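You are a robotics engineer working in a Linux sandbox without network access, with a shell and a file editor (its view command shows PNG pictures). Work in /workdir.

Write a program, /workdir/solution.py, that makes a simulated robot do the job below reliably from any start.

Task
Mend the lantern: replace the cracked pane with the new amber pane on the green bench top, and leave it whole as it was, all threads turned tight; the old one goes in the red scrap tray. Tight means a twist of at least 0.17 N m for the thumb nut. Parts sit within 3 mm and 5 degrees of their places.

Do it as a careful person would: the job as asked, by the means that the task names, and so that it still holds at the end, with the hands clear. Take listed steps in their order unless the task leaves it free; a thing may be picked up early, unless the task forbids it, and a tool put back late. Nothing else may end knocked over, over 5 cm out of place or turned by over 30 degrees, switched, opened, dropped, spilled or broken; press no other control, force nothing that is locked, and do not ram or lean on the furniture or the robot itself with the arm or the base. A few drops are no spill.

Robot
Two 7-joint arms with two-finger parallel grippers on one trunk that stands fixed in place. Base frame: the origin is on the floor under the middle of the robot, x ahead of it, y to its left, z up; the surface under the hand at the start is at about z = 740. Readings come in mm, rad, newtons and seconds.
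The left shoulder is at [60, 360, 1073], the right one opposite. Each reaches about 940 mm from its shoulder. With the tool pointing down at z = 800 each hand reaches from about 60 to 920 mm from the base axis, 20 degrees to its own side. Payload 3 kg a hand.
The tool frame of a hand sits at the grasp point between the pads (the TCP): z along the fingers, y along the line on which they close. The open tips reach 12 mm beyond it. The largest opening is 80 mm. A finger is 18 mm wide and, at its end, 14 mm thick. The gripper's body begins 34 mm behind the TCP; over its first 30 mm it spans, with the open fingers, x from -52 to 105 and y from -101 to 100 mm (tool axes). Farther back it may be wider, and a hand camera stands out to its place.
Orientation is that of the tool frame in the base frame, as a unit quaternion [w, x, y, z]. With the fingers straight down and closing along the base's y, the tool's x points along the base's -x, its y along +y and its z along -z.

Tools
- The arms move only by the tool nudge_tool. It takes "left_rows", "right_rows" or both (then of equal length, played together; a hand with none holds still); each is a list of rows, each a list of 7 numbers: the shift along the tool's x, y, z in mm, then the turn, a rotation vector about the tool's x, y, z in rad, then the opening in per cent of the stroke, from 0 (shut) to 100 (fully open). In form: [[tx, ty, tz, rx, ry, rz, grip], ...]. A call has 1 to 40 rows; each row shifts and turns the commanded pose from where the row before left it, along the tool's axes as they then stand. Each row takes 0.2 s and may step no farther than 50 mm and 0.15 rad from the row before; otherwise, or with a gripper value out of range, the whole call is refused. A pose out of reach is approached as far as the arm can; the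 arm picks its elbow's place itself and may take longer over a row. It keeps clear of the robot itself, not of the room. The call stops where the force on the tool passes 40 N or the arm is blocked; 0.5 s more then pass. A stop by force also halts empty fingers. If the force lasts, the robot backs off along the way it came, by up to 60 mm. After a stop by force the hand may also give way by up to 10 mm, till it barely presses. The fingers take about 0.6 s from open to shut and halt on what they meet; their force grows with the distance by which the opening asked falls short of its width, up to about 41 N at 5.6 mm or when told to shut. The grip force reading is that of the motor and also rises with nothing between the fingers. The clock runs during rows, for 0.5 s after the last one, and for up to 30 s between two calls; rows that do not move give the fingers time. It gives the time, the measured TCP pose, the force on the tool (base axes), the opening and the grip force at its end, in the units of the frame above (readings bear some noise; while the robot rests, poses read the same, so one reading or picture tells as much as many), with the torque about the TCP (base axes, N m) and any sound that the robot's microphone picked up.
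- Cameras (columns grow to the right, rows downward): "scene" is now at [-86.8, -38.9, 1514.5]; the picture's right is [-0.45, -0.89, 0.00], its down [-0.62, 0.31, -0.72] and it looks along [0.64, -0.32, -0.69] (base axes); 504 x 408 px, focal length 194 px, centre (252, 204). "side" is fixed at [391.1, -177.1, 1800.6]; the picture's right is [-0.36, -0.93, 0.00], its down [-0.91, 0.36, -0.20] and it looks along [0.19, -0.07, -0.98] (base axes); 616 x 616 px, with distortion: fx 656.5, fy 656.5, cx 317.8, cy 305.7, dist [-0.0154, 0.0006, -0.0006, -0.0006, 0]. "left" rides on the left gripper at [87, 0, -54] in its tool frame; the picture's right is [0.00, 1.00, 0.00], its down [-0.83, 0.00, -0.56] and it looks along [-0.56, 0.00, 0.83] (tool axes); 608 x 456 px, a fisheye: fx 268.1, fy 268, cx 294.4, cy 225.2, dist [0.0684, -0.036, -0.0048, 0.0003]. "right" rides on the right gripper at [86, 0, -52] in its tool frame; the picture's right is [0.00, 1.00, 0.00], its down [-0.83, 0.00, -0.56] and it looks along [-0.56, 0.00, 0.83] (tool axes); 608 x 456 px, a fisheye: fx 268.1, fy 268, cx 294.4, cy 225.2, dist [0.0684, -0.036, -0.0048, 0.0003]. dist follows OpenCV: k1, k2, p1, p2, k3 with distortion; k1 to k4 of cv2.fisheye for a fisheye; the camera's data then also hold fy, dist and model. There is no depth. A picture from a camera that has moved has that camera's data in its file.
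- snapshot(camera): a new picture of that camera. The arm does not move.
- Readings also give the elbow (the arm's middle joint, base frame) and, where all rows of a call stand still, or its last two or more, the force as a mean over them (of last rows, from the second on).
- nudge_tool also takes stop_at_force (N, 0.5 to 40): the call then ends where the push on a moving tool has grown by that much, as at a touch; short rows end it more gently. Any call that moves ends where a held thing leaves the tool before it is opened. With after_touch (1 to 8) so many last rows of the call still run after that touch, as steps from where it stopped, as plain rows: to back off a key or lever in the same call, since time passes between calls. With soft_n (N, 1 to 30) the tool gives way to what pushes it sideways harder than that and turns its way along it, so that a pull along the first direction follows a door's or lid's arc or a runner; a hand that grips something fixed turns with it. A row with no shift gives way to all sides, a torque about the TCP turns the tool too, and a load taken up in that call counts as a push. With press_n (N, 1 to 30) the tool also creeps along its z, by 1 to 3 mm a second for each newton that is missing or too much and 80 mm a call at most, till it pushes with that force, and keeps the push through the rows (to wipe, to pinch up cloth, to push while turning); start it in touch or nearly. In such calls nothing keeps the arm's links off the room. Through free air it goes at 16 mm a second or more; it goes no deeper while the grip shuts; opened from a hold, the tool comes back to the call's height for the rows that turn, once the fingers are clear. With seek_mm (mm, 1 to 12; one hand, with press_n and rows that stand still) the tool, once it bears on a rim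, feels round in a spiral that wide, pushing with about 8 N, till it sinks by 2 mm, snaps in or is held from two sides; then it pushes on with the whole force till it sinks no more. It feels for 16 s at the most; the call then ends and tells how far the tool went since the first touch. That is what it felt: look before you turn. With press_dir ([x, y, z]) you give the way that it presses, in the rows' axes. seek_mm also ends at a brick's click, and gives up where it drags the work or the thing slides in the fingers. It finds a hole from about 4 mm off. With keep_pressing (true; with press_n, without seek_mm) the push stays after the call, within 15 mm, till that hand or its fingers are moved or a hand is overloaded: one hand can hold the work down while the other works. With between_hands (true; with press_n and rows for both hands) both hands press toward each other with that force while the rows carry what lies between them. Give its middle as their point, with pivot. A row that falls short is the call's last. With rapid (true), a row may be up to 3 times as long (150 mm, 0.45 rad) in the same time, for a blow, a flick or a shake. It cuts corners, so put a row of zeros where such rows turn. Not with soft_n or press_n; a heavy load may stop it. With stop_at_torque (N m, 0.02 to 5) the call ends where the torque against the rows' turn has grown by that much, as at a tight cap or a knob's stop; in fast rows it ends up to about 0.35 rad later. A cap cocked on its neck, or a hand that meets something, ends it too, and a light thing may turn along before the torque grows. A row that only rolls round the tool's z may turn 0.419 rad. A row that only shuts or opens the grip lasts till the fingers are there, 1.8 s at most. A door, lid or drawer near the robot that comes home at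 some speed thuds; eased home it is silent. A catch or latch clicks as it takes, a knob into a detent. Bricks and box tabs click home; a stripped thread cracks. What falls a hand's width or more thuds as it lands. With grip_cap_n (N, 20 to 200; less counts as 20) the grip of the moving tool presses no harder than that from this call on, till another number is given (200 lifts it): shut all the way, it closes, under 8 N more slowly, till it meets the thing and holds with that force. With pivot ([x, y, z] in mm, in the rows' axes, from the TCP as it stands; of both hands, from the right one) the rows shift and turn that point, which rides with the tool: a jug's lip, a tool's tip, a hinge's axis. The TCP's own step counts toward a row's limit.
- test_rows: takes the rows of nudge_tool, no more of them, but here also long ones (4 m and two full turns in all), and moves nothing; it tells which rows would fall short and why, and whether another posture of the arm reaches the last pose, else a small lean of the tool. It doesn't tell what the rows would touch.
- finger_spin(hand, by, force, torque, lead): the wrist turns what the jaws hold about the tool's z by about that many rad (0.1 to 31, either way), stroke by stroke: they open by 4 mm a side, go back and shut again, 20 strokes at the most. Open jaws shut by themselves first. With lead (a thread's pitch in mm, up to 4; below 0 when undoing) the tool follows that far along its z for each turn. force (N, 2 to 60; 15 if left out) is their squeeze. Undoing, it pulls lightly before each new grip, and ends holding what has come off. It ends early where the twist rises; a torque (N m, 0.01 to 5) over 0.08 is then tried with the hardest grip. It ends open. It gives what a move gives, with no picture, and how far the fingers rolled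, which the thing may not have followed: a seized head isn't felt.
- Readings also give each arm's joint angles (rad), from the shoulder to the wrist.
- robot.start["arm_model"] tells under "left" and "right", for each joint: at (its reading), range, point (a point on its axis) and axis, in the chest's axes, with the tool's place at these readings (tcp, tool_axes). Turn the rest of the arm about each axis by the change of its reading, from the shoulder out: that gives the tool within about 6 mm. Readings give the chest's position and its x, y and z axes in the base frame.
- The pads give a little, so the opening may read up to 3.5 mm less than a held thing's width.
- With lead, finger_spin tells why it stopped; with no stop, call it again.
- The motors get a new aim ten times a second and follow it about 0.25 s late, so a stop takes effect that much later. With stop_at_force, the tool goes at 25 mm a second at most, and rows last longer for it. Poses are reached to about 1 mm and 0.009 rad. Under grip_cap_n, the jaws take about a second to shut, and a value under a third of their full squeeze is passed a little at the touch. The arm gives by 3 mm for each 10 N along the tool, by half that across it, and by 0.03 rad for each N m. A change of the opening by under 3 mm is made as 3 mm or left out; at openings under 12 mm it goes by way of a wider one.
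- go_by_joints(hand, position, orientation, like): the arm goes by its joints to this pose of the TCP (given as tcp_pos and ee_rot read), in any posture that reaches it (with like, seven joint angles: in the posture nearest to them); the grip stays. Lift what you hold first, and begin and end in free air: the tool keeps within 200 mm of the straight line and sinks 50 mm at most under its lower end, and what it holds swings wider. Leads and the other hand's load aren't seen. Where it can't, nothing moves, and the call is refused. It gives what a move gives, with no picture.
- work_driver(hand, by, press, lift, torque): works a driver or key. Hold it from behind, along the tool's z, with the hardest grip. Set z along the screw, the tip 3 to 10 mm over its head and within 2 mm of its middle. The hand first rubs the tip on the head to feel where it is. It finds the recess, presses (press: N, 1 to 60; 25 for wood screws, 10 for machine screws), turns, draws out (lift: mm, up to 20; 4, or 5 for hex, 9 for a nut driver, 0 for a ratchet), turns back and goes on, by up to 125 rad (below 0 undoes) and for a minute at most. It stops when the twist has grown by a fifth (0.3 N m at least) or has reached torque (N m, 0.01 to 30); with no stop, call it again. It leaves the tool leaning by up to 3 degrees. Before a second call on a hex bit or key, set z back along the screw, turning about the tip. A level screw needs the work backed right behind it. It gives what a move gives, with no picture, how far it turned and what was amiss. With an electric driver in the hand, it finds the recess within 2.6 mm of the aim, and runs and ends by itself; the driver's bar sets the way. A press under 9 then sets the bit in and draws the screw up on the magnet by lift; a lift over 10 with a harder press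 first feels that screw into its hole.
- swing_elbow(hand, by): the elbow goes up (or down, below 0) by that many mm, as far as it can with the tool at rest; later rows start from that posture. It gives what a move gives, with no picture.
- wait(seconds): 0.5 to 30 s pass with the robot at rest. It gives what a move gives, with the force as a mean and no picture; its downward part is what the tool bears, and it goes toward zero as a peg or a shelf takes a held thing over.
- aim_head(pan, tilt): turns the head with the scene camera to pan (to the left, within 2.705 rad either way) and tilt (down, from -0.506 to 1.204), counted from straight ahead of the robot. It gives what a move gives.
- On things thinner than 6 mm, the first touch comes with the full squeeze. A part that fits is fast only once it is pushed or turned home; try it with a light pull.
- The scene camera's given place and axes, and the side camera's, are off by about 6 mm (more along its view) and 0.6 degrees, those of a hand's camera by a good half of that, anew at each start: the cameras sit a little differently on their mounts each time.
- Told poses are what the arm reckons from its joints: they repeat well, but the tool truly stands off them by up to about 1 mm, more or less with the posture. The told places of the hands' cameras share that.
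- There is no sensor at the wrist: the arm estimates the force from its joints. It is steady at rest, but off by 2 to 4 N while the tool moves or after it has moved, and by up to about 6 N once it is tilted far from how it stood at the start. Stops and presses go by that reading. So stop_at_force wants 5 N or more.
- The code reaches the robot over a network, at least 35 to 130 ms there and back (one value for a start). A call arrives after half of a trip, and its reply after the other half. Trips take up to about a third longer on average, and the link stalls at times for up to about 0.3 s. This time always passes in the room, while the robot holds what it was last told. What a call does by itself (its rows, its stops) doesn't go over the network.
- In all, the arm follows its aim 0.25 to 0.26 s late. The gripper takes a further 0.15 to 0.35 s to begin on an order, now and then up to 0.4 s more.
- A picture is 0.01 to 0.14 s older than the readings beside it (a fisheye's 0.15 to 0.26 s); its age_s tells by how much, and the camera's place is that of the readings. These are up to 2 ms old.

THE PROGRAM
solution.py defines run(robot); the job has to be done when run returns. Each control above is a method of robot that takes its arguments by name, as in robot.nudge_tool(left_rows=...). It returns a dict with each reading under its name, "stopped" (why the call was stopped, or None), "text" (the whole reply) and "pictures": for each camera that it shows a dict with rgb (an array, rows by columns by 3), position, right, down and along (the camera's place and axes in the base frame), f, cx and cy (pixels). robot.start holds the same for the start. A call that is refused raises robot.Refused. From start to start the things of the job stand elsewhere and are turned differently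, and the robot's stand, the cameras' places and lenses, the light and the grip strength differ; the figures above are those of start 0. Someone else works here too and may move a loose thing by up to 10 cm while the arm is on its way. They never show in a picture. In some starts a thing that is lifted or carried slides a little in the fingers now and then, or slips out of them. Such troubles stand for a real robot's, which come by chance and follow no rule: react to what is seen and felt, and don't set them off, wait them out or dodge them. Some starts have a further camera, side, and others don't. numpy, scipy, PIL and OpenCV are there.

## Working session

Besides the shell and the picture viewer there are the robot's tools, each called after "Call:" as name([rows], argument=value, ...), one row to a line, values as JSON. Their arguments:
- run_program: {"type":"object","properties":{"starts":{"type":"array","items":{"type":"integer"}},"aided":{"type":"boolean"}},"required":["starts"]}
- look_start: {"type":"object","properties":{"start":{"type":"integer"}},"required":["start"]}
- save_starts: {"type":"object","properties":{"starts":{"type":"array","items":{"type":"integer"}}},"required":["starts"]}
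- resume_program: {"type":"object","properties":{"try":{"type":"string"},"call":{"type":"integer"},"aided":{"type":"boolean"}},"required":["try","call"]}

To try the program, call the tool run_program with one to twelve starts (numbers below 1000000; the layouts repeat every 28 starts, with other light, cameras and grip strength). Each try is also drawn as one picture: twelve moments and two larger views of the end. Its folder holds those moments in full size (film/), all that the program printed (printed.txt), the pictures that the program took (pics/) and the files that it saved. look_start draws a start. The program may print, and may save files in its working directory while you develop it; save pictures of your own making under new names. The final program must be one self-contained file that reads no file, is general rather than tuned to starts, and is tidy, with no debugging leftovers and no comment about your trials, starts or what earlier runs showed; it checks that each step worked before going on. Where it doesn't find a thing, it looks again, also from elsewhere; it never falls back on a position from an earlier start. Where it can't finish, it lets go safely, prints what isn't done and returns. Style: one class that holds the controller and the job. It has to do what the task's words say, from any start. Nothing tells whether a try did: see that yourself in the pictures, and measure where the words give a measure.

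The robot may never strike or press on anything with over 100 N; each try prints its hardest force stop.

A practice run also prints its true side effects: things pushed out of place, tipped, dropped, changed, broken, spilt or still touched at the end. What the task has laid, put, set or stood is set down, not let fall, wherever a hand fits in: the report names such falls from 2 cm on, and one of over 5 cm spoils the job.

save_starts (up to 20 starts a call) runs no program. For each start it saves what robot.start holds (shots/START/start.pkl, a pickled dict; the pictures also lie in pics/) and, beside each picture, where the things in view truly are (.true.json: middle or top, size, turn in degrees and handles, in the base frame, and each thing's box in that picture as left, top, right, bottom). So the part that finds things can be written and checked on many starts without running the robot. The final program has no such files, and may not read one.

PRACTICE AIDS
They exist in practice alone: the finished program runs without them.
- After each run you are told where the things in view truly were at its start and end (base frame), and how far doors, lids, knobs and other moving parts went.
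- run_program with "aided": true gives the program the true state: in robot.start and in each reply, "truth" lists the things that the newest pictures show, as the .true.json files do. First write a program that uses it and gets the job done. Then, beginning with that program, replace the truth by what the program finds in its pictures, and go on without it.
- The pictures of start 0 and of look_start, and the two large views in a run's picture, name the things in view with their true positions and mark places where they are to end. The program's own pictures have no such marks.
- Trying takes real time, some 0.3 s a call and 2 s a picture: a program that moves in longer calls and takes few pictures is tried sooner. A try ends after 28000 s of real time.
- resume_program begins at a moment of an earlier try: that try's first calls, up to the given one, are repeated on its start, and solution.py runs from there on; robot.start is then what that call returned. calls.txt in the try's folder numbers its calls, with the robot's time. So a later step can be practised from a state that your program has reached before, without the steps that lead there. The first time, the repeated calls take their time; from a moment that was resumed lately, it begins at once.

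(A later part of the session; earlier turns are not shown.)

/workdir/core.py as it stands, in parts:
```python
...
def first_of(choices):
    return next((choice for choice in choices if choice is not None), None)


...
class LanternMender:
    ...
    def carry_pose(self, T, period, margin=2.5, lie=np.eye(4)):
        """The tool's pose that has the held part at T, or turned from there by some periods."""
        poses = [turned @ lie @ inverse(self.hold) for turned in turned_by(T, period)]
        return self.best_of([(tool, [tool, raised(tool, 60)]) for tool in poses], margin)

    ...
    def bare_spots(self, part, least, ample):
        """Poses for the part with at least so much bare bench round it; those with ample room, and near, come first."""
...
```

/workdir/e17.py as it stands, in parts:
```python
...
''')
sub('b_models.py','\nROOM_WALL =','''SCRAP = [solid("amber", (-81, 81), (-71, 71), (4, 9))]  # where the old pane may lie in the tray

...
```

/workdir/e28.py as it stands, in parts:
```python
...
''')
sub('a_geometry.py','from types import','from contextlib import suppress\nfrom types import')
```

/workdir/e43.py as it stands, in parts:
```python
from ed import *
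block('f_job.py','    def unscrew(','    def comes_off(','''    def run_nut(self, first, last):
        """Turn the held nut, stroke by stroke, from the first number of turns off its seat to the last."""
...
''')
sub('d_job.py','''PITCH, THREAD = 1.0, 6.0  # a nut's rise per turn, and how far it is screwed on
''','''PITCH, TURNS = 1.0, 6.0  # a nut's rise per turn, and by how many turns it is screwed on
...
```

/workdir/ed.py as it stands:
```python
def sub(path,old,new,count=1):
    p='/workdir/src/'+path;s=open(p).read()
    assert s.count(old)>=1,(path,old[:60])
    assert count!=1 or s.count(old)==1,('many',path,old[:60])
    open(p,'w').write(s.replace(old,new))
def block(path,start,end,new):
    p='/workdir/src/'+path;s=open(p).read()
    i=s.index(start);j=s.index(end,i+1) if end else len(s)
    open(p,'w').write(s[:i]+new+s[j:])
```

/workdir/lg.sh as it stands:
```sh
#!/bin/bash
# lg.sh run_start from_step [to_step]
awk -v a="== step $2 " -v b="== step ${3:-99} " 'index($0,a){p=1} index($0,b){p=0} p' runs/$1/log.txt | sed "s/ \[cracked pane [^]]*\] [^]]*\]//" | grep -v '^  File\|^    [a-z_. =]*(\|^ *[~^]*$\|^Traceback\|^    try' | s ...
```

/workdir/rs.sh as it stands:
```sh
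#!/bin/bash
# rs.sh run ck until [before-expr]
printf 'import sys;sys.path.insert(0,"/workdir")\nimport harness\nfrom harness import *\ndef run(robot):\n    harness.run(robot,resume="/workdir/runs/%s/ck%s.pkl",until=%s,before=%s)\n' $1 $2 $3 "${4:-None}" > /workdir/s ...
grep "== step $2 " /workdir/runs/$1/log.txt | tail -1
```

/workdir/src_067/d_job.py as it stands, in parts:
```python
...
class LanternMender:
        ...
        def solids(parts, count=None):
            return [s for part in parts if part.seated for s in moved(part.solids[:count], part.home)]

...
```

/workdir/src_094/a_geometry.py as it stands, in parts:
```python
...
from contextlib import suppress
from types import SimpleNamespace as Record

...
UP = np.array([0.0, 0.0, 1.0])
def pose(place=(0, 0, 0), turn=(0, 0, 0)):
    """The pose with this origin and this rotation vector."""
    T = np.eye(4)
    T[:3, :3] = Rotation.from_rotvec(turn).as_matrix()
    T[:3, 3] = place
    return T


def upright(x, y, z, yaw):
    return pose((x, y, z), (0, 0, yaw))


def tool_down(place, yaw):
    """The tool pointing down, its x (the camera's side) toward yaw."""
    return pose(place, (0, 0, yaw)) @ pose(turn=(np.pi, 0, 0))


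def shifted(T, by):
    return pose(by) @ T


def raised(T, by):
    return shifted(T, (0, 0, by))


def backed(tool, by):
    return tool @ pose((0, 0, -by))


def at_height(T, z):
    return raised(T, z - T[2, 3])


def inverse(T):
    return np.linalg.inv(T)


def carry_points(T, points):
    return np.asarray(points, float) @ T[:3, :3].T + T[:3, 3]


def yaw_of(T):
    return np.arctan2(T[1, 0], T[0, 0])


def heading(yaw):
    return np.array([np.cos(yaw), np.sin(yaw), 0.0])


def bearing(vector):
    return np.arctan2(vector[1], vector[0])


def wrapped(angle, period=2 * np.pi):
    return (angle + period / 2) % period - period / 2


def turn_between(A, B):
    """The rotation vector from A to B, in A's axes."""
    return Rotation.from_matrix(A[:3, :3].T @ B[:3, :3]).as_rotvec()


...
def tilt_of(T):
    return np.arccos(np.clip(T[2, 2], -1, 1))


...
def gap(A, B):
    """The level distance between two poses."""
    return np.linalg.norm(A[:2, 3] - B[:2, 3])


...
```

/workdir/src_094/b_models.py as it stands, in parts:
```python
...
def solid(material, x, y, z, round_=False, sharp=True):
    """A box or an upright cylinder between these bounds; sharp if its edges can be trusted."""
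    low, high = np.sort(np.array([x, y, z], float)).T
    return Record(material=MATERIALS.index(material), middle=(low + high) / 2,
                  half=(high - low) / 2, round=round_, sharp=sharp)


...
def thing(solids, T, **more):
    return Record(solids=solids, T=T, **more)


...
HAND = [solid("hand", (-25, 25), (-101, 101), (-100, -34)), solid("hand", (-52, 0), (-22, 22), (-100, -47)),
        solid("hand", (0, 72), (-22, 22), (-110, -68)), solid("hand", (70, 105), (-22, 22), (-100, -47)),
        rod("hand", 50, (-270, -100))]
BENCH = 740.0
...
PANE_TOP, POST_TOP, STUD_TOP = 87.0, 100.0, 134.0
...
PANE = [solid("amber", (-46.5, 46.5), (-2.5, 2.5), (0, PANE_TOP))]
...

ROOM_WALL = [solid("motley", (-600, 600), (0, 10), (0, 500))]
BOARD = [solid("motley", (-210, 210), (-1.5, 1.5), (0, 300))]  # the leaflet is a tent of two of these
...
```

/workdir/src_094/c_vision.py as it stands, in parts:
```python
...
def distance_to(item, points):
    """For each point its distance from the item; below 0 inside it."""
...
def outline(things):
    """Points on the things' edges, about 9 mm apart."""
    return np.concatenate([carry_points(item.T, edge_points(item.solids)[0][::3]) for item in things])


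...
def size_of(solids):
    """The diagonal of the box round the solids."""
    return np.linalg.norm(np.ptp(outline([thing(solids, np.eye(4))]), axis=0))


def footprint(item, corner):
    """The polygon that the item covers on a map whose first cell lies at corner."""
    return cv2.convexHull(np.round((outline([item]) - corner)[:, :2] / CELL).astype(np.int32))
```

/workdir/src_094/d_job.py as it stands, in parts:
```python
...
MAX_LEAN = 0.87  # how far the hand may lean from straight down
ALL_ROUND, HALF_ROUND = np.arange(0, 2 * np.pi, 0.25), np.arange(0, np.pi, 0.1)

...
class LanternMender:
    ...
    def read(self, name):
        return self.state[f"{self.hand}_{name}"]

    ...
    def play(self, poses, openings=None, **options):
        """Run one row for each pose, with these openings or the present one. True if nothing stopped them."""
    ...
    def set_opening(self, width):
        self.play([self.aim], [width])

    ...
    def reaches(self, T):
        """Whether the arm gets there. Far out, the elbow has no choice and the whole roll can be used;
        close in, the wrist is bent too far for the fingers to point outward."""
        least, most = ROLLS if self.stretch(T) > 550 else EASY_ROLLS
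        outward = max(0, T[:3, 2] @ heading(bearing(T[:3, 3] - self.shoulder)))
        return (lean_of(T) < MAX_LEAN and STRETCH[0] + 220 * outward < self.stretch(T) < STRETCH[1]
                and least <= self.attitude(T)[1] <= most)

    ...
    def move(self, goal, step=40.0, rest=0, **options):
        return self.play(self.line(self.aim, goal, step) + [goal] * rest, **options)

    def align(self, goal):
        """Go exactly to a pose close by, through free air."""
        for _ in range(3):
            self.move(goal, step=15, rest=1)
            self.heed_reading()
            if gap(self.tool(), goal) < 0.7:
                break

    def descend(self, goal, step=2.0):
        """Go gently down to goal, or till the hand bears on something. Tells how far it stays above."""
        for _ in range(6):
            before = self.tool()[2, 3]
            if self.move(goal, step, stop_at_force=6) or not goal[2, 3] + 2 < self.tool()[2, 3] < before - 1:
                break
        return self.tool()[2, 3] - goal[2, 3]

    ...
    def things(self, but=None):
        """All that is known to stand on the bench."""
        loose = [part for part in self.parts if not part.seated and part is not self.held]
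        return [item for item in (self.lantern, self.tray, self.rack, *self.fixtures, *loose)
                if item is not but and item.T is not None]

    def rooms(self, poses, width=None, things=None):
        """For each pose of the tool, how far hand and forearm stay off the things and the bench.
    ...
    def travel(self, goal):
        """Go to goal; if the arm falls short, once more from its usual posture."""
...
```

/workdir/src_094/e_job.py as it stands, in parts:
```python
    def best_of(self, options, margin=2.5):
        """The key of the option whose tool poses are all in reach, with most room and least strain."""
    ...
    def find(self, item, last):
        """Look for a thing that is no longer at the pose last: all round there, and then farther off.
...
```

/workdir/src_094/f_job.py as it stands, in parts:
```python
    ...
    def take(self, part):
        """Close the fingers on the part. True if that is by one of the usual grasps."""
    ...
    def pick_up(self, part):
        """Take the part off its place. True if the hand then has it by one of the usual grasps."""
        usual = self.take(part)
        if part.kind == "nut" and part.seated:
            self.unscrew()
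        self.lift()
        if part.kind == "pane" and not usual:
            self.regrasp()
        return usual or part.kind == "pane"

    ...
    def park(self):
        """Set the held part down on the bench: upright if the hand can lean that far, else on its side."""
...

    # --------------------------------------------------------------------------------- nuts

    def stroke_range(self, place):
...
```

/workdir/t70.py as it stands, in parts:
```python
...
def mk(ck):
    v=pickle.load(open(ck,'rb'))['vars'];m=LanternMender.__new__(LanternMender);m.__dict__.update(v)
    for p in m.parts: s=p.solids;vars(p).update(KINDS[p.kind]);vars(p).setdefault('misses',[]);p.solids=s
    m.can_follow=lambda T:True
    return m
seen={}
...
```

```bash
cd /workdir && cat > e45.py <<'E'
from ed import *
sub('b_models.py','''ROOM_WALL = [''','''STAND = [solid("black", (-300, 165), (-520, 520), (0, BENCH))]  # the robot's own, in the base frame
ROOM_WALL = [''')
sub('d_job.py','''ALL_ROUND, HALF_ROUND =''','''JUT = 20.0  # how far a lying pane is slid over the bench's edge
SCOOP_LEAN, SCOOP_OPENING, SCOOP_RISE = 0.8, 44.0, 53.0  # how the hand raises it there
ALL_ROUND, HALF_ROUND =''')
sub('f_job.py','''        usual = self.take(part)
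        if part.kind == "nut" and part.seated:
''','''        lying = part.kind == "pane" and part.fallen and tilt_of(part.T) > MAX_LEAN
        usual = self.take_lying(part) if lying else self.take(part)
        if part.kind == "nut" and part.seated:
''')
sub('f_job.py','''    # --------------------------------------------------------------------------------- nuts
''','''    # ------------------------------------------------------------------------- a lying pane

    def take_lying(self, pane):
        """A pane is wider than the fingers open. Draw it off what it leans on, slide it till its long side
        juts over the bench's front edge, and take it there; that is none of the usual grasps."""
        length, depth, _ = self.bench.solids[0].half
        brink = self.bench.T @ pose((0, PANE_TOP / 2 - JUT - depth, 2.5))
        for _ in range(10):
            askew = wrapped(yaw_of(pane.T) - yaw_of(brink), np.pi)
            lie = upright(*carry_points(pane.T, PANE[0].middle), yaw_of(brink) + askew)
            if lie[2, 3] > BENCH + 6:
                downhill = bearing(pane.T[:3, 1] * pane.T[2, 1])
                ends = [shifted(lie, 32 * heading(downhill + aside)) for aside in (0, 0.5, -0.5, 1, -1)]
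                self.slide(pane, lie, [end for end in ends if self.bears(end)])
            elif abs((inverse(brink) @ lie)[1, 3]) > 4 or abs(askew) > 0.1 or self.scoop_pose(lie) is None:
                ends = [brink @ pose((x, 0, 0)) for x in np.arange(120 - length, length - 120, 15)]
                self.slide(pane, lie, [end for end in ends if self.scoop_pose(end) is not None])
            elif self.scoop(pane, self.scoop_pose(lie)):
                return False
            self.find(pane, pane.T)
        raise RuntimeError(f"{pane.name} can't be got off the bench")

    def bears(self, lie):
        """Whether the bench bears a pane whose middle is at lie."""
        return all(np.abs((inverse(self.bench.T) @ lie)[:2, 3]) < self.bench.solids[0].half[:2] - 20)

    def ways(self, pane, lie, ends):
        """The straight ways of the pane's middle from lie to the ends, turning it all along, early or late.
        Each comes with the loose parts that are in it; the free and short ones are first."""
        rim, others, ways = outline([thing(PANE, inverse(lie) @ pane.T)]), self.things(but=pane), []
        margins = [min(5, distance_to(item, carry_points(lie, rim)).min()) - 1 for item in others]
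        for end, span in product(ends, ((0, 1), (0, 0.4), (0.6, 1))):
            shift, turn = end[:3, 3] - lie[:3, 3], turn_between(lie, end)
            shares = np.linspace(0, 1, int(gap(lie, end) / 8 + abs(turn[2]) / 0.05) + 2)
            lies = [shifted(lie @ pose(turn=turn * np.interp(s, span, (0, 1))), shift * s) for s in shares]
            swept = np.concatenate([carry_points(T, rim) for T in lies])
            met = [item for item, margin in zip(others, margins) if distance_to(item, swept).min() < margin]
            if all(any(item is part for part in self.parts) for item in met):
                ways.append((gap(lie, end) + sum(size_of(item.solids) + 200 for item in met), lies, met))
        return [(lies, met) for _, lies, met in sorted(ways, key=lambda way: way[0])]

    def slide(self, pane, lie, ends):
        """Press the fingertips on the lying pane, and slide it to one of the ends. The way is cleared first."""
        for lies, met in self.ways(pane, lie, ends)[:40]:
            runs = [[T @ tool_down(14.5 * UP, yaw) for T in lies] for yaw in ALL_ROUND]
            run = self.best_of([(run, run[:1] + run[::-3]) for run in runs])
            if run is not None:
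                break
        else:
            raise RuntimeError(f"{pane.name} lies where the fingers can't get at it")
        for T in lies:
            cv2.fillConvexPoly(self.bare, footprint(thing(PANE, T @ inverse(lie) @ pane.T), self.cells[0, 0]), 0)
        for part in met:
            self.pick_up(part)
            self.park()
        self.opening = 50.0
        self.travel(raised(run[0], 45))
        self.descend(raised(run[0], -3), step=4)
        self.play([at_height(T, self.aim[2, 3]) for T in run], press_n=8)
        self.move(at_height(self.aim, run[0][2, 3] + 45), step=8)
        pane.T = lies[-1] @ inverse(lie) @ pane.T

    def scoop_pose(self, lie):
        """The tool's pose with a finger under the edge of a pane that juts out at lie, if the hand gets there."""
        edge = lie @ pose((0, -PANE_TOP / 2, -6), (SCOOP_LEAN, 0, 0))
        tools = [edge @ tool_down((0, SCOOP_OPENING / 2, -4), yaw) for yaw in (0, np.pi)]
        return self.best_of([(tool, [raised(T, SCOOP_RISE) for T in (tool, backed(tool, 35))]) for tool in tools
                             if distance_to(thing(STAND, np.eye(4)), outline([thing(HAND, backed(tool, 35))])).min() > 15])

    def scoop(self, pane, tool):
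        """Raise the pane's edge on the lower finger till it leans as the hand does, and grip it. True if it is held."""
        self.opening = SCOOP_OPENING
        self.travel(raised(backed(tool, 35), SCOOP_RISE))
        self.align(backed(tool, 35))
        if self.descend(tool, step=5) > 2.5:
            self.move(backed(tool, 35))
        self.move(raised(self.aim, SCOOP_RISE), step=5)
        self.set_opening(0)
        if abs(self.read("gripper_width") - pane.width) < 3.6:
            self.held, self.hold = pane, inverse(raised(pane.grasps[0], 4))
        return self.held is pane

    # --------------------------------------------------------------------------------- nuts
''')
sub('a_geometry.py','''from types import''','''from itertools import product
from types import''')
E
python e45.py && ./build.sh; sed -n 1,61p harness.py; sed -n 78,140p harness.py
```

```text
"""dev harness: logging + checkpoints around core.LanternMender"""
import sys,os,pickle,time,json,traceback,builtins
sys.path.insert(0,'/workdir')
import numpy as np, core
from core import *
np.set_printoptions(suppress=True,precision=2,linewidth=250)
LOG=None;QUIET=[];SHARES=[];STEP=[0]
def log(*a):
    global LOG
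    if LOG is None: LOG=open('log.txt','w')
    print(*a,file=LOG,flush=True)
class Proxy:
    def __init__(s,r,n0=0):
        s.r=r;s.n=n0;s.t=r.start.get('time_s',0);s.start=r.start;s.Refused=r.Refused;s.truth=r.start.get('truth',[]);s.m=None;s.snaps=0;s.verbose=True
    def heldlog(s):
        m=s.m;T=m.tool()@m.hold;h={'nut':11,'roof':24,'frame':7,'pane':43.5}[m.held.kind];c=carry_points(T,(0,0,h))
        t=min([t for t in s.truth if m.held.kind in t['name']] or [None],key=lambda t:t and np.linalg.norm(np.array(t['centre'])-c))
        if t:
            d=(np.array(t['centre'])-c)
            if np.linalg.norm(d)>3.5: log('    HELD off',d,'tilt',t['tilt'],round(np.degrees(tilt_of(T))))
    def __getattr__(s,name):
        f=getattr(s.r,name)
        def g(**k):
            o=f(**k);s.n+=1;s.t=o.get('time_s',s.t)
            if name=='snapshot': s.snaps+=1;s.truth=o.get('truth',[]);s.m and s.m.held and s.heldlog();log(f'  #{s.n} snap',*[f"[{t['name']} {t['centre']} yaw{t['yaw']} tilt{t['tilt']}]" for t in s.truth if t.get('tilt',0)>2 and not(s.m and s.m.held and s.m.held.kind in t['name'])])
            else:
                h=s.m.hand if s.m else 'right'
                extra=[l.replace('the force on the tool changed by as much as was asked','force').replace('; the commanded pose','|').split('|')[0].replace('stopped in ','').replace(' (right hand)','').replace(' (left hand)','')[:150] for l in o['text'].split('\n') if l and not l.startswith(('left','right','time_s','chest','head'))]
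                rows=k.get(h+'_rows',[])
                opt={a:b for a,b in k.items() if not a.endswith('_rows')}
                if name=='test_rows': log(f'  #{s.n} test',o['text'][:200].replace('\n',' '))
                if h+'_tcp_pos' in o and name!='test_rows': log(f"  #{s.n} [{s.t:.0f}] {name if name!='nudge_tool' else len(rows)} {opt or ''} p{o[h+'_tcp_pos']} F{o[h+'_contact_force']} Mz{o[h+'_moment'][2]} w{o[h+'_gripper_width']} q7 {o[h+'_joint angles'][6]} Q{[round(q,2) for q in o[h+'_joint angles'][:6]]} E{[round(q) for q in o[h+'_elbow']]}",*extra)
            return o
        return g
def fmt(T): return f"({T[0,3]:.1f},{T[1,3]:.1f},{T[2,3]:.1f} yaw{np.degrees(yaw_of(T)):.1f} tilt{np.degrees(np.arccos(min(1,abs(T[2,2])))):.1f})"
def install(m,P):
    f0=core.fit;BUSY=[0];mv=core.make_view;REC=open('fits.pkl','wb')
    def make_view(*a,**k):
        v=mv(*a,**k);v.k=P.snaps;v.n=P.n;return v
    core.make_view=make_view
    def fit(item,views,*a,**k):
        if BUSY[0]:
            r=f0(item,views,*a,**k);SHARES.append(r.share);return r
        if len(a)==4 and a[2]==(8,5,3,2,2): return f0(item,views,*a,**k)
        if k.get('reaches')==(6,2): 
            r=f0(item,views,*a,**k);QUIET.append(f'{r.count}/{r.share:.2f}');return r
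        rec=dict(item=thing(item.solids,item.T),views=[dict(k=v.k,n=v.n,mount=inverse(v.told)@v.T,hidden_by=v.hidden_by) for v in views],a=a,k=k,truth=P.truth,hand=m.hand)
        r=f0(item,views,*a,**k);rec['r']=r;pickle.dump(rec,REC);REC.flush();c=carry_points(r.T,np.mean([np.min([s.middle-s.half for s in item.solids[:1]],0),np.max([s.middle+s.half for s in item.solids[:1]],0)],0))
        T=[t for t in P.truth if 'centre' in t];tt=''
        want={id(NUT):'nut',id(ROOF):'roof',id(FRAME):'frame',id(TRAY):'tray'}.get(id(item.solids),'pane' if item.solids[0] is PANE[0] else 'white lantern')
        T=[t for t in T if want in t['name']]
        if T:
            t=min(T,key=lambda t:np.linalg.norm(np.array(t['centre'])-c))
            top=carry_points(r.T,[0,0,t['size'][2]/2]);tt=f" err{top-np.array(t['centre'])} {np.degrees(wrapped(yaw_of(r.T)-np.radians(t['yaw']),np.pi/2)):.1f} tilt{t['tilt']}"
        log(f"    fit {want} {len(views)}v share {r.share:.2f} n{r.count} {fmt(r.T)} moved{r.T[:3,3]-item.T[:3,3]}{tt}")
        return r
    core.fit=fit
    s0=core.search
    def search(*a,**k):
        r=s0(*a,**k);log('    search',a[1][0][0],*[f'{s:.2f}@{T[0,3]:.0f},{T[1,3]:.0f},{T[2,3]:.0f}/{np.degrees(yaw_of(T)):.0f}' for s,T in r]);return r
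    core.search=search
    SEE=open('see.pkl','wb')
    def meta(views): return [dict(k=v.k,n=v.n,mount=inverse(v.told)@v.T,hidden_by=v.hidden_by) for v in views]
    def mine(kind): return [(t['centre'],t['yaw'],t['tilt']) for t in P.truth if kind in t['name'] and 'centre' in t and not (kind=='pane' and t['centre'][2]==795 and t['tilt']==0)]
    g0=core.sightings
    def sightings(views,solids,things,around):
        r=g0(views,solids,things,around);log('    sightings',len(views),np.round(r).tolist())
        pickle.dump(dict(what='sight',views=meta(views),solids=solids,things=things,around=around,truth=P.truth,r=r),SEE);SEE.flush();return r
    core.sightings=sightings
    o0=LanternMender.make_out;t0=core.tally;LAST=[0,[]]
    def tally(*a):
        r=t0(*a)
        if LAST[0] is None: LAST[0]=r
        return r
    core.tally=tally
    def bestlog(part):
        try: return max([(round(float(v+s),2),round(float(v),2)) for v,s in zip(LAST[0]@probes(part.solids)[1],SHARES)])
        except Exception as e: return 'n/a'
    def make_out(self,part,views,place):
        rec=dict(what='make',views=meta(views),solids=part.solids,things=[thing(t.solids,t.T) for t in (self.bench,*self.things())],place=place,truth=P.truth,kind=part.kind)
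        BUSY[0]=1;LAST[0]=None;SHARES.clear();r=o0(self,part,views,place);BUSY[0]=0;rec['T']=part.T;pickle.dump(rec,SEE);SEE.flush()
        h={'nut':11,'roof':24,'frame':7,'pane':43.5}[part.kind]
        log('    MADE',part.kind,len(views),r and f'{carry_points(self.where(part),(0,0,h)).round(1).tolist()} yaw{np.degrees(yaw_of(self.where(part))):.0f} tilt{np.degrees(tilt_of(self.where(part))):.0f} seated{int(part.seated)}','best',bestlog(part),'TRUE',mine(part.kind));return r
    LanternMender.make_out=make_out
    i0=LanternMender.sits_in_place
    def sits_in_place(self,part,views,least=0):
        f=f0(thing(part.solids,self.lantern.T@part.home),views,self.things(),SNUG,(3,2,2));log(f'    SITS {part.kind} {len(views)}v {f.share:.2f} n{f.count}');b=BUSY[0];BUSY[0]=1;r=i0(self,part,views,least);BUSY[0]=b;log("    sits",r);return r
    LanternMender.sits_in_place=sits_in_place
    a0=LanternMender.awkward_grasp
    def awkward_grasp(self,part):
        t=time.process_time();G=a0(self,part);T=self.where(part)@G;log(f'    awkward tip{lean_of(G):.2f} lean{lean_of(T):.2f} cam{T[2,0]:.2f} G{G[:3,3]} stretch{self.stretch(T):.0f} cpu{time.process_time()-t:.1f}');return G
    LanternMender.awkward_grasp=awkward_grasp
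    for name in 'find take lift let_go park regrasp seat lower lay_in_tray unscrew screw_down dragged stroke_range comes_off check_hold calibrate'.split()+EXTRA:
        def wrap(name,f):
            def g(self,*a,**k):
                name=='dragged' or log(f' > {name}',*[getattr(x,'name','') for x in a]);r=f(self,*a,**k)
                if name=='check_hold': log('    hold',self.hold[:3,3],Rotation.from_matrix(self.hold[:3,:3]@np.diag([1,-1,-1])).as_rotvec().round(3).tolist())
                elif name=='dragged': log(f' < dragged {r:.3f}',*QUIET[:6],[t['yaw'] for t in P.truth if t['name']=='white lantern']);QUIET.clear()
                elif r is not None and name!='calibrate': log(f' < {name}',r)
                return r
            return g
        if hasattr(LanternMender,name): setattr(LanternMender,name,wrap(name,getattr(LanternMender,name)))
EXTRA=['has_tipped','unwind','recover','set_right','fetch','give_up','tray_holds_pane']
def run(robot,resume=None,until=None,before=None):
    first=0
    if resume:
        ck=pickle.load(open(resume,'rb'));P=Proxy(robot,ck['n']);P.start=ck['start']
        m=LanternMender.__new__(LanternMender);m.__dict__.update(ck['vars']);m.robot=P;vars(m).setdefault('stray',None);first=ck['step']
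        for p in m.parts:
            s=p.solids;vars(p).update(KINDS[p.kind]);vars(p).setdefault('misses',[]);p.solids=PANE+RACK if len(s)>len(p.solids) else p.solids
    else:
        P=Proxy(robot);m=LanternMender(P)
    P.m=m;install(m,P)
    if before: before(m)
    all_steps=m.steps;t0=time.time()
    def steps():
        out=[]
        for k,(name,f) in enumerate(all_steps()):
            if k<first or (until is not None and k>until): continue
            def g(k=k,name=name,f=f):
                STEP[0]=k;log(f'== step {k} {name} call {P.n} t {P.t:.0f} real {time.time()-t0:.0f} cpu {time.process_time():.0f}')
                v={a:b for a,b in vars(m).items() if a!='robot' and not callable(b)}
                pickle.dump(dict(vars=v,n=P.n,step=k,start={a:b for a,b in P.start.items() if a!='pictures'}),open(f'ck{k}.pkl','wb'))
                try: f()
```

```bash
cd /workdir && sed -i "s/^EXTRA=\[/EXTRA=['take_lying','slide','scoop',/" harness.py && sed -n 140,200p harness.py && cat > t72.py <<'E'
from t70 import *
import core
rng=np.random.default_rng(0)
class Done(Exception): pass
tot=[0,0,0,0]
for L in sorted(seen):
    m=mk(seen[L]);p=m.new_pane
    if p.seated or p.T is None: continue
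    p.solids=PANE;m.held=p;m.hold=inverse(p.grasps[0]);out=[]
    spot=first_of(s for s in m.bare_spots(p,14,m.leeway+2) if m.carry_pose(s,np.pi,25) is not None)
    if spot is None: spot=first_of(s for s in m.bare_spots(p,4,m.leeway+2) if m.carry_pose(s,np.pi,15) is not None)
    m.held=None;bare=m.bare.copy();t0=time.time()
    for k in range(6):
        for _ in range(300):
            T=spot@upright(*rng.normal(0,8+_/6,2),0,np.pi*(k%2)+rng.normal(0,.2))@pose((0,0,2.5),(np.pi/2,0,0));p.T=T;p.fallen=True
            lie=upright(*carry_points(T,PANE[0].middle),0)
            if m.bears(lie) and min(distance_to(i,outline([p])).min() for i in m.things(but=p))>0 and min(distance_to(p,outline([i])).min() for i in m.things(but=p))>0: break
        m.bare=bare.copy();met=[]
        m.pick_up=lambda q:met.append(q.kind[0]);m.park=lambda:None
        def travel(g): raise Done
        m.travel=travel
        try: m.take_lying(p)
        except Done: out.append(''.join(met) or '+');tot[0 if not met else 1 if set(met)=={'n'} else 2]+=1
        except RuntimeError as e: out.append('X');tot[3]+=1
    print(L,m.hand,(inverse(m.bench.T)@spot)[:2,3],out,round((time.time()-t0)/6,1),flush=True)
print(tot)
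E
(timeout 900 python t72.py > my/t72.txt 2>&1 &) ; ./rs.sh 093_start320 6 6
```

```text
                try: f()
                except BaseException as e:
                    log('EXC',repr(e).replace('RuntimeError','Astray') if m.stray else repr(e),*[f.name for f in traceback.extract_tb(e.__traceback__) if f.name not in('g','<lambda>')]);raise
            out.append((name,g))
        return out
    m.steps=steps
    m.mend()
    log(f'== end call {P.n} t {P.t:.0f} real {time.time()-t0:.0f} cpu {time.process_time():.0f}')

def forced(chances,seed=0,times=(0.5,6)):
    """before-hook: open the fingers at a random moment after the first lift-off of a step"""
    def before(m):
        rng=np.random.default_rng(int(abs(m.robot.start['right_tcp_pos'][0])*100+abs(m.robot.start['left_tcp_pos'][1])*7)+seed)
        due=[None];done=set();p0=m.play;l0=m.lift;P=m.robot
        def lift():
            key=(id(m.held),STEP[0])
            if key not in done:
                done.add(key)
                if rng.random()<chances.get(STEP[0],chances.get(m.held.kind,0)): due[0]=P.t+rng.uniform(*times)
            l0()
        def play(poses,openings=None,**k):
            if due[0] is not None and (not m.held or k): due[0]=None
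            if due[0] is not None:
                n=max(0,int((due[0]-P.t)/0.2)-1)
                if n<min(len(poses),36):
                    due[0]=None;part,m.held=m.held,None;poses=(poses+poses[-1:]*3)[:n+3]
                    p0(poses,[0]*n+[part.width+10]*3);m.held=part;m.opening=0;log('  FORCED drop',part.kind,fmt(m.tool()))
                    m.lose(part,'forced')
            return p0(poses,openings,**k)
        m.play=play;m.lift=lift
    return before

def missing(steps=(7,8,9),by=3.5,times=1):
    """before-hook: the first lowering of these steps is aimed beside the place"""
    def before(m):
        l0=m.lower;done=[];rng=np.random.default_rng(int(abs(m.robot.start['right_tcp_pos'][0])*100+abs(m.robot.start['left_tcp_pos'][1])*7))
        def lower(goal,depth):
            if STEP[0] in steps and done.count(STEP[0])<times:
                done.append(STEP[0]);c=(goal@m.hold)[:3,3];a=rng.uniform(0,6.28)
                off=pose(by*heading(a)*(2 if m.held.kind=='nut' else .6))@turned_about(c,rng.choice([-1,1])*by/73*.7*UP)
                log('  FORCED miss');goal=off@goal;m.move(at_height(goal,m.aim[2,3]),rest=2)
            return l0(goal,depth)
        m.lower=lower
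    return before
== step 6 put in the new pane call 185 t 421 real 438 cpu 41
```

Call:
resume_program(try="093_start320", call=185, aided=true)

```text
start 320: the program ran to its end; ended at 515 s after 80 calls; force stops 0; side effects: none; picture: runs/097_start320/film.png
truly, at the start (base frame, mm): white lantern middle [594.0, 235.0, 807.0], turned -45.0 degrees; amber pane middle [557.0, 272.0, 795.0], turned 45.0 degrees; amber pane middle [630.0, 198.0, 795.0], turned 45.0 degrees; amber pane middle [866.0, 81.0, 791.0], turned -45.0 degrees; lantern frame middle [594.0, 235.0, 847.0], turned -45.0 degrees; lantern roof middle [594.0, 235.0, 878.0], turned -45.0 degrees; thumb nut middle [520.0, 235.0, 871.0], turned -45.0 degrees; thumb nut middle [667.0, 235.0, 871.0], turned -45.0 degrees; cracked pane middle [557.0, 198.0, 795.0], turned -45.0 degrees; red scrap tray top [733.0, 30.0, 744.0], turned -41.0 degrees; red scrap tray middle [733.0, 30.0, 752.0], turned -41.0 degrees; leaflet middle [679.0, 485.0, 885.0], turned -59.0 degrees
truly, at the end (base frame, mm): white lantern middle [593.0, 235.0, 807.0], turned -44.0 degrees; amber pane middle [630.0, 272.0, 795.0], turned -44.0 degrees; amber pane middle [556.0, 270.0, 795.0], turned 46.0 degrees; amber pane middle [631.0, 198.0, 795.0], turned 46.0 degrees; amber pane middle [590.0, 77.0, 742.0], turned 51.0 degrees; lantern frame middle [458.0, 498.0, 747.0], turned 45.0 degrees; lantern roof middle [409.0, 307.0, 764.0], turned -45.0 degrees; thumb nut middle [538.0, 370.0, 751.0], turned 50.0 degrees; thumb nut middle [506.0, 130.0, 751.0], turned 147.0 degrees; cracked pane middle [731.0, 27.0, 746.0], turned -26.0 degrees; red scrap tray top [731.0, 27.0, 744.0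], turned -41.0 degrees
Stopped: the new pane lies where the fingers can't get at it. Not done: put in the new pane.
```

```bash
cd /workdir && cat my/t72.txt; W=170 ./lg.sh 097_start320 6 | sed 's/ q7 .*E\[[^]]*\]//' | grep -v "snap\|test every" | head -60;  grep -c "test every" runs/097_start320/log.txt
```

```text
0 right [170.  70.] ['X', 'X', 'X', 'X', 'X', 'X'] 0.6
1 right [-174. -200.] ['r', 'r', 'r', 'r', 'r', 'r'] 1.3
2 right [-210. -232.] ['X', 'X', 'X', 'X', 'X', 'X'] 0.4
3 right [-314. -184.] ['X', 'X', 'X', 'X', 'X', 'X'] 0.2
4 left [-105.6 -185.9] ['+', '+', '+', '+', '+', '+'] 2.4
6 right [82. 36.] ['X', 'X', 'X', 'X', 'X', 'X'] 0.2
7 right [-256. -188.] ['X', 'X', 'X', 'X', 'X', 'X'] 0.3
8 left [-288.4   -8.8] ['X', 'r', 'X', 'r', 'X', 'X'] 2.5
9 left [-202.3   -8.2] ['r', 'r', 'r', 'r', 'r', 'r'] 3.0
10 left [-345.1  -21.2] ['r', 'r', 'r', 'r', 'r', 'r'] 4.0
11 left [  -5.7 -236.2] ['+', '+', '+', 'n', '+', 'n'] 2.0
== step 6 put in the new pane call 185 t 421 real 0 cpu 1
 > fetch the new pane
 > take_lying the new pane
 > slide the new pane  
  #186 [430] 37  p[604.6, 74.6, 814.8] F[-0.5, 0.2, 0.9] Mz-0.38 w50.2
  #187 [433] 13 SF p[604.4, 74.9, 765.4] F[-0.1, -0.9, 0.5] Mz-0.27 w50.2
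  #188 [435] 5 {'press_n': 8} p[573.3, 78.4, 757.3] F[2.7, -0.2, 4.8] Mz-0.09 w49.8
  #189 [437] 8  p[572.4, 78.9, 813.0] F[0.3, -0.5, 1.1] Mz-0.47 w50.2
 > find the new pane 
  #190 [442] 22  p[512.6, 117.3, 1040.1] F[0.6, -1.0, 1.3] Mz-0.16 w50.2
  #192 [446] 15  p[520.2, 79.2, 1040.6] F[-0.4, 2.1, 2.3] Mz-0.18 w50.2
  #194 [452] 25  p[551.8, 130.2, 1040.2] F[-0.8, -1.4, -0.5] Mz-0.19 w50.2
  #196 [456] 15  p[567.7, 95.3, 1041.0] F[-1.0, -0.9, 0.6] Mz-0.27 w50.2
    fit white lantern 4v share 0.71 n1479 (593.5,234.5,740.0 135.7) moved[ 0.14 -0.1   0.  ] err[ 0.55 -0.52  0.  ] -0.3
    sightings 4 [[581.0, 82.0, 771.0], [567.0, 96.0, 897.0], [623.0, -37.0, 750.0]]
  #198 [463] 25  p[554.7, 96.0, 914.8] F[0.7, -0.5, 1.5] Mz-0.34 w50.2
  #200 [467] 15  p[563.6, 57.4, 914.0] F[-0.9, -0.3, 2.7] Mz-0.02 w50.2
  #202 [473] 27  p[593.0, 108.9, 914.7] F[-0.1, -1.7, -0.2] Mz-0.35 w50.2
  #204 [477] 15  p[610.1, 74.5, 915.1] F[0.3, -1.1, 2.6] Mz-0.46 w50.2
    SITS pane 4v 0.16 n43
    sits False
    MADE pane 4 [589.7, 76.4, 741.7] -129 tilt90 seated0 best n/a TRUE [([590.0, 77.0, 742.0], 51.0, 90), ([731.0, 27.0, 746.0], -26.0, 90)]
 > slide the new pane  
EXC RuntimeError("the new pane lies where the fingers can't get at it") put_on fetch pick_up take_lying slide
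 > give_up
  #264 [507] 2 {'stop_at_force': 10} p[609.9, 74.2, 954.9] F[-2.2, 0.5, -0.6] Mz-0.35 w50.2
  #265 [514] 35  p[349.1, 328.6, 1119.3] F[-1.3, 0.2, 1.6] Mz-0.09 w79.9
== end call 265 t 514 real 80 cpu 25
58
```

```bash
cd /workdir && cat > t73.py <<'E'
from t70 import *
m=mk('runs/093_start320/ck6.pkl');p=m.new_pane
p.T=upright(589.7,76.4,742,np.radians(-129))@pose((0,43.5,0),(np.pi/2,0,0))
length,depth,_=m.bench.solids[0].half
brink=m.bench.T@pose((0,PANE_TOP/2-JUT-depth,2.5))
askew = wrapped(yaw_of(p.T) - yaw_of(brink), np.pi)
lie = upright(*carry_points(p.T, PANE[0].middle), yaw_of(brink) + askew)
print((inverse(brink)@lie)[:3,3],askew)
xs=np.arange(120 - length, length - 120, 15)
ends=[brink @ pose((x, 0, 0)) for x in xs]
ok=[e for e in ends if m.scoop_pose(e) is not None]
print([round((inverse(brink)@e)[0,3]) for e in ok])
print('margins',[round(distance_to(i,outline([p])).min(),1) for i in m.things(but=p)])
for lies,met in m.ways(p,lie,ok)[:12]:
    runs=[[T @ tool_down(14.5 * UP, yaw) for T in lies] for yaw in ALL_ROUND]
    print(round((inverse(brink)@lies[-1])[0,3]),[q.kind for q in met],[round(min(m.rooms(r[::3]))) if all(map(m.reaches,r)) else 'x' for r in runs])
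E
python t73.py; cat my/t72.txt
```

```text
[36.  37.7 -0.5] -1.466076704833291
[-170, -155, -140, -125, -110, -95, -80, -65, -50, -35, -20, -5, 10, 25, 40, 55, 70, 85, 100, 115, 130, 145, 160, 175, 190, 205, 220, 235, 250]
margins [np.float64(4.9), np.float64(9.3), np.float64(155.9), np.float64(424.1), np.float64(192.5), np.float64(326.9), np.float64(13.4), np.float64(42.9), np.float64(223.3), np.float64(178.7), np.float64(296.3)]
25 [] ['x', 'x', 'x', 'x', 'x', 'x', 'x', 'x', -22, -20, -13, -14, -9, -16, -17, -17, -15, -11, -11, -13, 'x', 'x', 'x', 'x', 'x', 'x']
10 [] ['x', 'x', 'x', 'x', 'x', 'x', 'x', 'x', -24, -20, -17, -17, -16, -17, -17, -17, -17, -21, -23, -21, 'x', 'x', 'x', 'x', 'x', 'x']
10 ['nut'] ['x', 'x', 'x', 'x', 'x', 'x', 'x', 'x', -24, -20, -17, -16, -15, -17, -16, -17, -15, -14, -15, -17, 'x', 'x', 'x', 'x', 'x', 'x']
-5 ['nut'] ['x', 'x', 'x', 'x', 'x', 'x', 'x', 'x', -25, -20, -17, -16, -15, -17, -17, -19, -19, -25, -19, -23, 'x', 'x', 'x', 'x', 'x', 'x']
-5 ['nut'] ['x', 'x', 'x', 'x', 'x', 'x', 'x', 'x', -24, -20, -17, -14, -17, -16, -17, -17, -16, -18, -16, -19, 'x', 'x', 'x', 'x', 'x', 'x']
-20 ['nut'] ['x', 'x', 'x', 'x', 'x', 'x', 'x', 'x', -24, -20, -14, -16, -17, -17, -18, -19, -25, -20, -21, -25, 'x', 'x', 'x', 'x', 'x', 'x']
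-20 ['nut'] ['x', 'x', 'x', 'x', 'x', 'x', 'x', 'x', -23, -20, -14, -16, -16, -15, -17, -17, -18, -21, -17, -20, 'x', 'x', 'x', 'x', 'x', 'x']
-35 ['nut'] ['x', 'x', 'x', 'x', 'x', 'x', 'x', 'x', -24, -20, -14, -17, -16, -17, -17, -17, -19, -20, -20, -24, -23, 'x', 'x', 'x', 'x', 'x']
-50 ['nut'] ['x', 'x', 'x', 'x', 'x', 'x', 'x', 'x', -24, -21, -15, -16, -16, -17, -17, -17, -19, -21, -20, -24, -24, 'x', 'x', 'x', 'x', 'x']
-65 ['nut'] ['x', 'x', 'x', 'x', 'x', 'x', 'x', 'x', -25, -21, -14, -17, -15, -17, -17, -17, -18, -22, -23, -24, -25, 'x', 'x', 'x', 'x', 'x']
-80 ['nut'] ['x', 'x', 'x', 'x', 'x', 'x', 'x', 'x', -23, -20, -14, -17, -17, -17, -17, -17, -17, -22, -25, -23, -25, 'x', 'x', 'x', 'x', 'x']
-95 ['nut'] ['x', 'x', 'x', 'x', 'x', 'x', 'x', 'x', -21, -21, -16, -17, -17, -17, -17, -17, -18, -22, -24, -23, -23, 'x', 'x', 'x', 'x', 'x']
0 right [170.  70.] ['X', 'X', 'X', 'X', 'X', 'X'] 0.6
1 right [-174. -200.] ['r', 'r', 'r', 'r', 'r', 'r'] 1.3
2 right [-210. -232.] ['X', 'X', 'X', 'X', 'X', 'X'] 0.4
3 right [-314. -184.] ['X', 'X', 'X', 'X', 'X', 'X'] 0.2
4 left [-105.6 -185.9] ['+', '+', '+', '+', '+', '+'] 2.4
6 right [82. 36.] ['X', 'X', 'X', 'X', 'X', 'X'] 0.2
7 right [-256. -188.] ['X', 'X', 'X', 'X', 'X', 'X'] 0.3
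8 left [-288.4   -8.8] ['X', 'r', 'X', 'r', 'X', 'X'] 2.5
9 left [-202.3   -8.2] ['r', 'r', 'r', 'r', 'r', 'r'] 3.0
10 left [-345.1  -21.2] ['r', 'r', 'r', 'r', 'r', 'r'] 4.0
11 left [  -5.7 -236.2] ['+', '+', '+', 'n', '+', 'n'] 2.0
```

```bash
cd /workdir && cat > e46.py <<'E'
from ed import *
block('f_job.py','''    def slide(self, pane, lie, ends):''','''    def scoop_pose(self, lie):''','''    def pressings(self, lies):
        """The tool's poses with the fingertips on a pane at each of these places, in runs between which
        the hand is turned anew. None if it has no room somewhere."""
        runs = []
        while len(lies) > 1:
            choices = [[T @ tool_down(14.5 * UP, yaw) for T in lies] for yaw in ALL_ROUND]
            runs.append(max(map(self.usable_start, choices), key=len))
            if len(runs[-1]) < 2:
                return None
            lies = lies[len(runs[-1]) - 1:]
        return runs

    def usable_start(self, poses):
        """The poses up to the first that is out of reach or leaves the hand no room."""
        fine = (self.reaches(T) and room > 2.5 for T, room in zip(poses, self.rooms(poses)))
        return [T for T, _ in zip(poses, takewhile(bool, fine))]

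    def slide(self, pane, lie, ends):
        """Press the fingertips on the lying pane, and slide it to one of the ends. The way is cleared first."""
        for lies, met in self.ways(pane, lie, ends)[:30]:
            runs = self.pressings(lies)
            if runs:
                break
        else:
            raise RuntimeError(f"{pane.name} lies where the fingers can't get at it")
        for T in lies:
            cv2.fillConvexPoly(self.bare, footprint(thing(PANE, T @ inverse(lie) @ pane.T), self.cells[0, 0]), 0)
        for part in met:
            self.pick_up(part)
            self.park()
        self.opening = 50.0
        for run in runs:
            self.travel(raised(run[0], 45))
            self.descend(raised(run[0], -3), step=4)
            self.play([at_height(T, self.aim[2, 3]) for T in run], press_n=8)
            self.move(raised(run[-1], 45), step=8)
            pane.T = run[-1] @ inverse(run[0]) @ pane.T

''')
sub('a_geometry.py','import product','import product, takewhile')
E
python e46.py && ./build.sh; pkill -f t72.py; sed -i 's/    if p.seated or p.T is None: continue/    if p.seated or p.T is None or m.hand=="right": continue/' t72.py; (timeout 900 python t72.py > my/t72.txt 2>&1 &) ; ./rs.sh 093_start320 6 6
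```

```text
== step 6 put in the new pane call 185 t 421 real 438 cpu 41
```

Call:
resume_program(try="093_start320", call=185, aided=true)

```text
start 320: the program ran to its end; ended at 1091 s after 529 calls; force stops 0; side effects: none; picture: runs/098_start320/film.png
truly, at the start (base frame, mm): white lantern middle [594.0, 235.0, 807.0], turned -45.0 degrees; amber pane middle [557.0, 272.0, 795.0], turned 45.0 degrees; amber pane middle [630.0, 198.0, 795.0], turned 45.0 degrees; amber pane middle [866.0, 81.0, 791.0], turned -45.0 degrees; lantern frame middle [594.0, 235.0, 847.0], turned -45.0 degrees; lantern roof middle [594.0, 235.0, 878.0], turned -45.0 degrees; thumb nut middle [520.0, 235.0, 871.0], turned -45.0 degrees; thumb nut middle [667.0, 235.0, 871.0], turned -45.0 degrees; cracked pane middle [557.0, 198.0, 795.0], turned -45.0 degrees; red scrap tray top [733.0, 30.0, 744.0], turned -41.0 degrees; red scrap tray middle [733.0, 30.0, 752.0], turned -41.0 degrees; leaflet middle [679.0, 485.0, 885.0], turned -59.0 degrees
truly, at the end (base frame, mm): white lantern middle [593.0, 235.0, 807.0], turned -44.0 degrees; amber pane middle [630.0, 272.0, 795.0], turned -44.0 degrees; amber pane middle [556.0, 270.0, 795.0], turned 46.0 degrees; amber pane middle [631.0, 198.0, 795.0], turned 46.0 degrees; amber pane middle [552.0, 76.0, 742.0], turned 135.0 degrees; lantern frame middle [458.0, 498.0, 747.0], turned 45.0 degrees; lantern roof middle [409.0, 307.0, 764.0], turned -45.0 degrees; thumb nut middle [538.0, 370.0, 751.0], turned 50.0 degrees; thumb nut middle [506.0, 130.0, 751.0], turned 147.0 degrees; cracked pane middle [731.0, 27.0, 746.0], turned -26.0 degrees; red scrap tray top [731.0, 27.0, 744.0],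 turned -41.0 degrees; leaflet middle [679.0, 485.0, 885.0], turned -59.0 degrees
Stopped: the new pane can't be got off the bench. Not done: put in the new pane.
```

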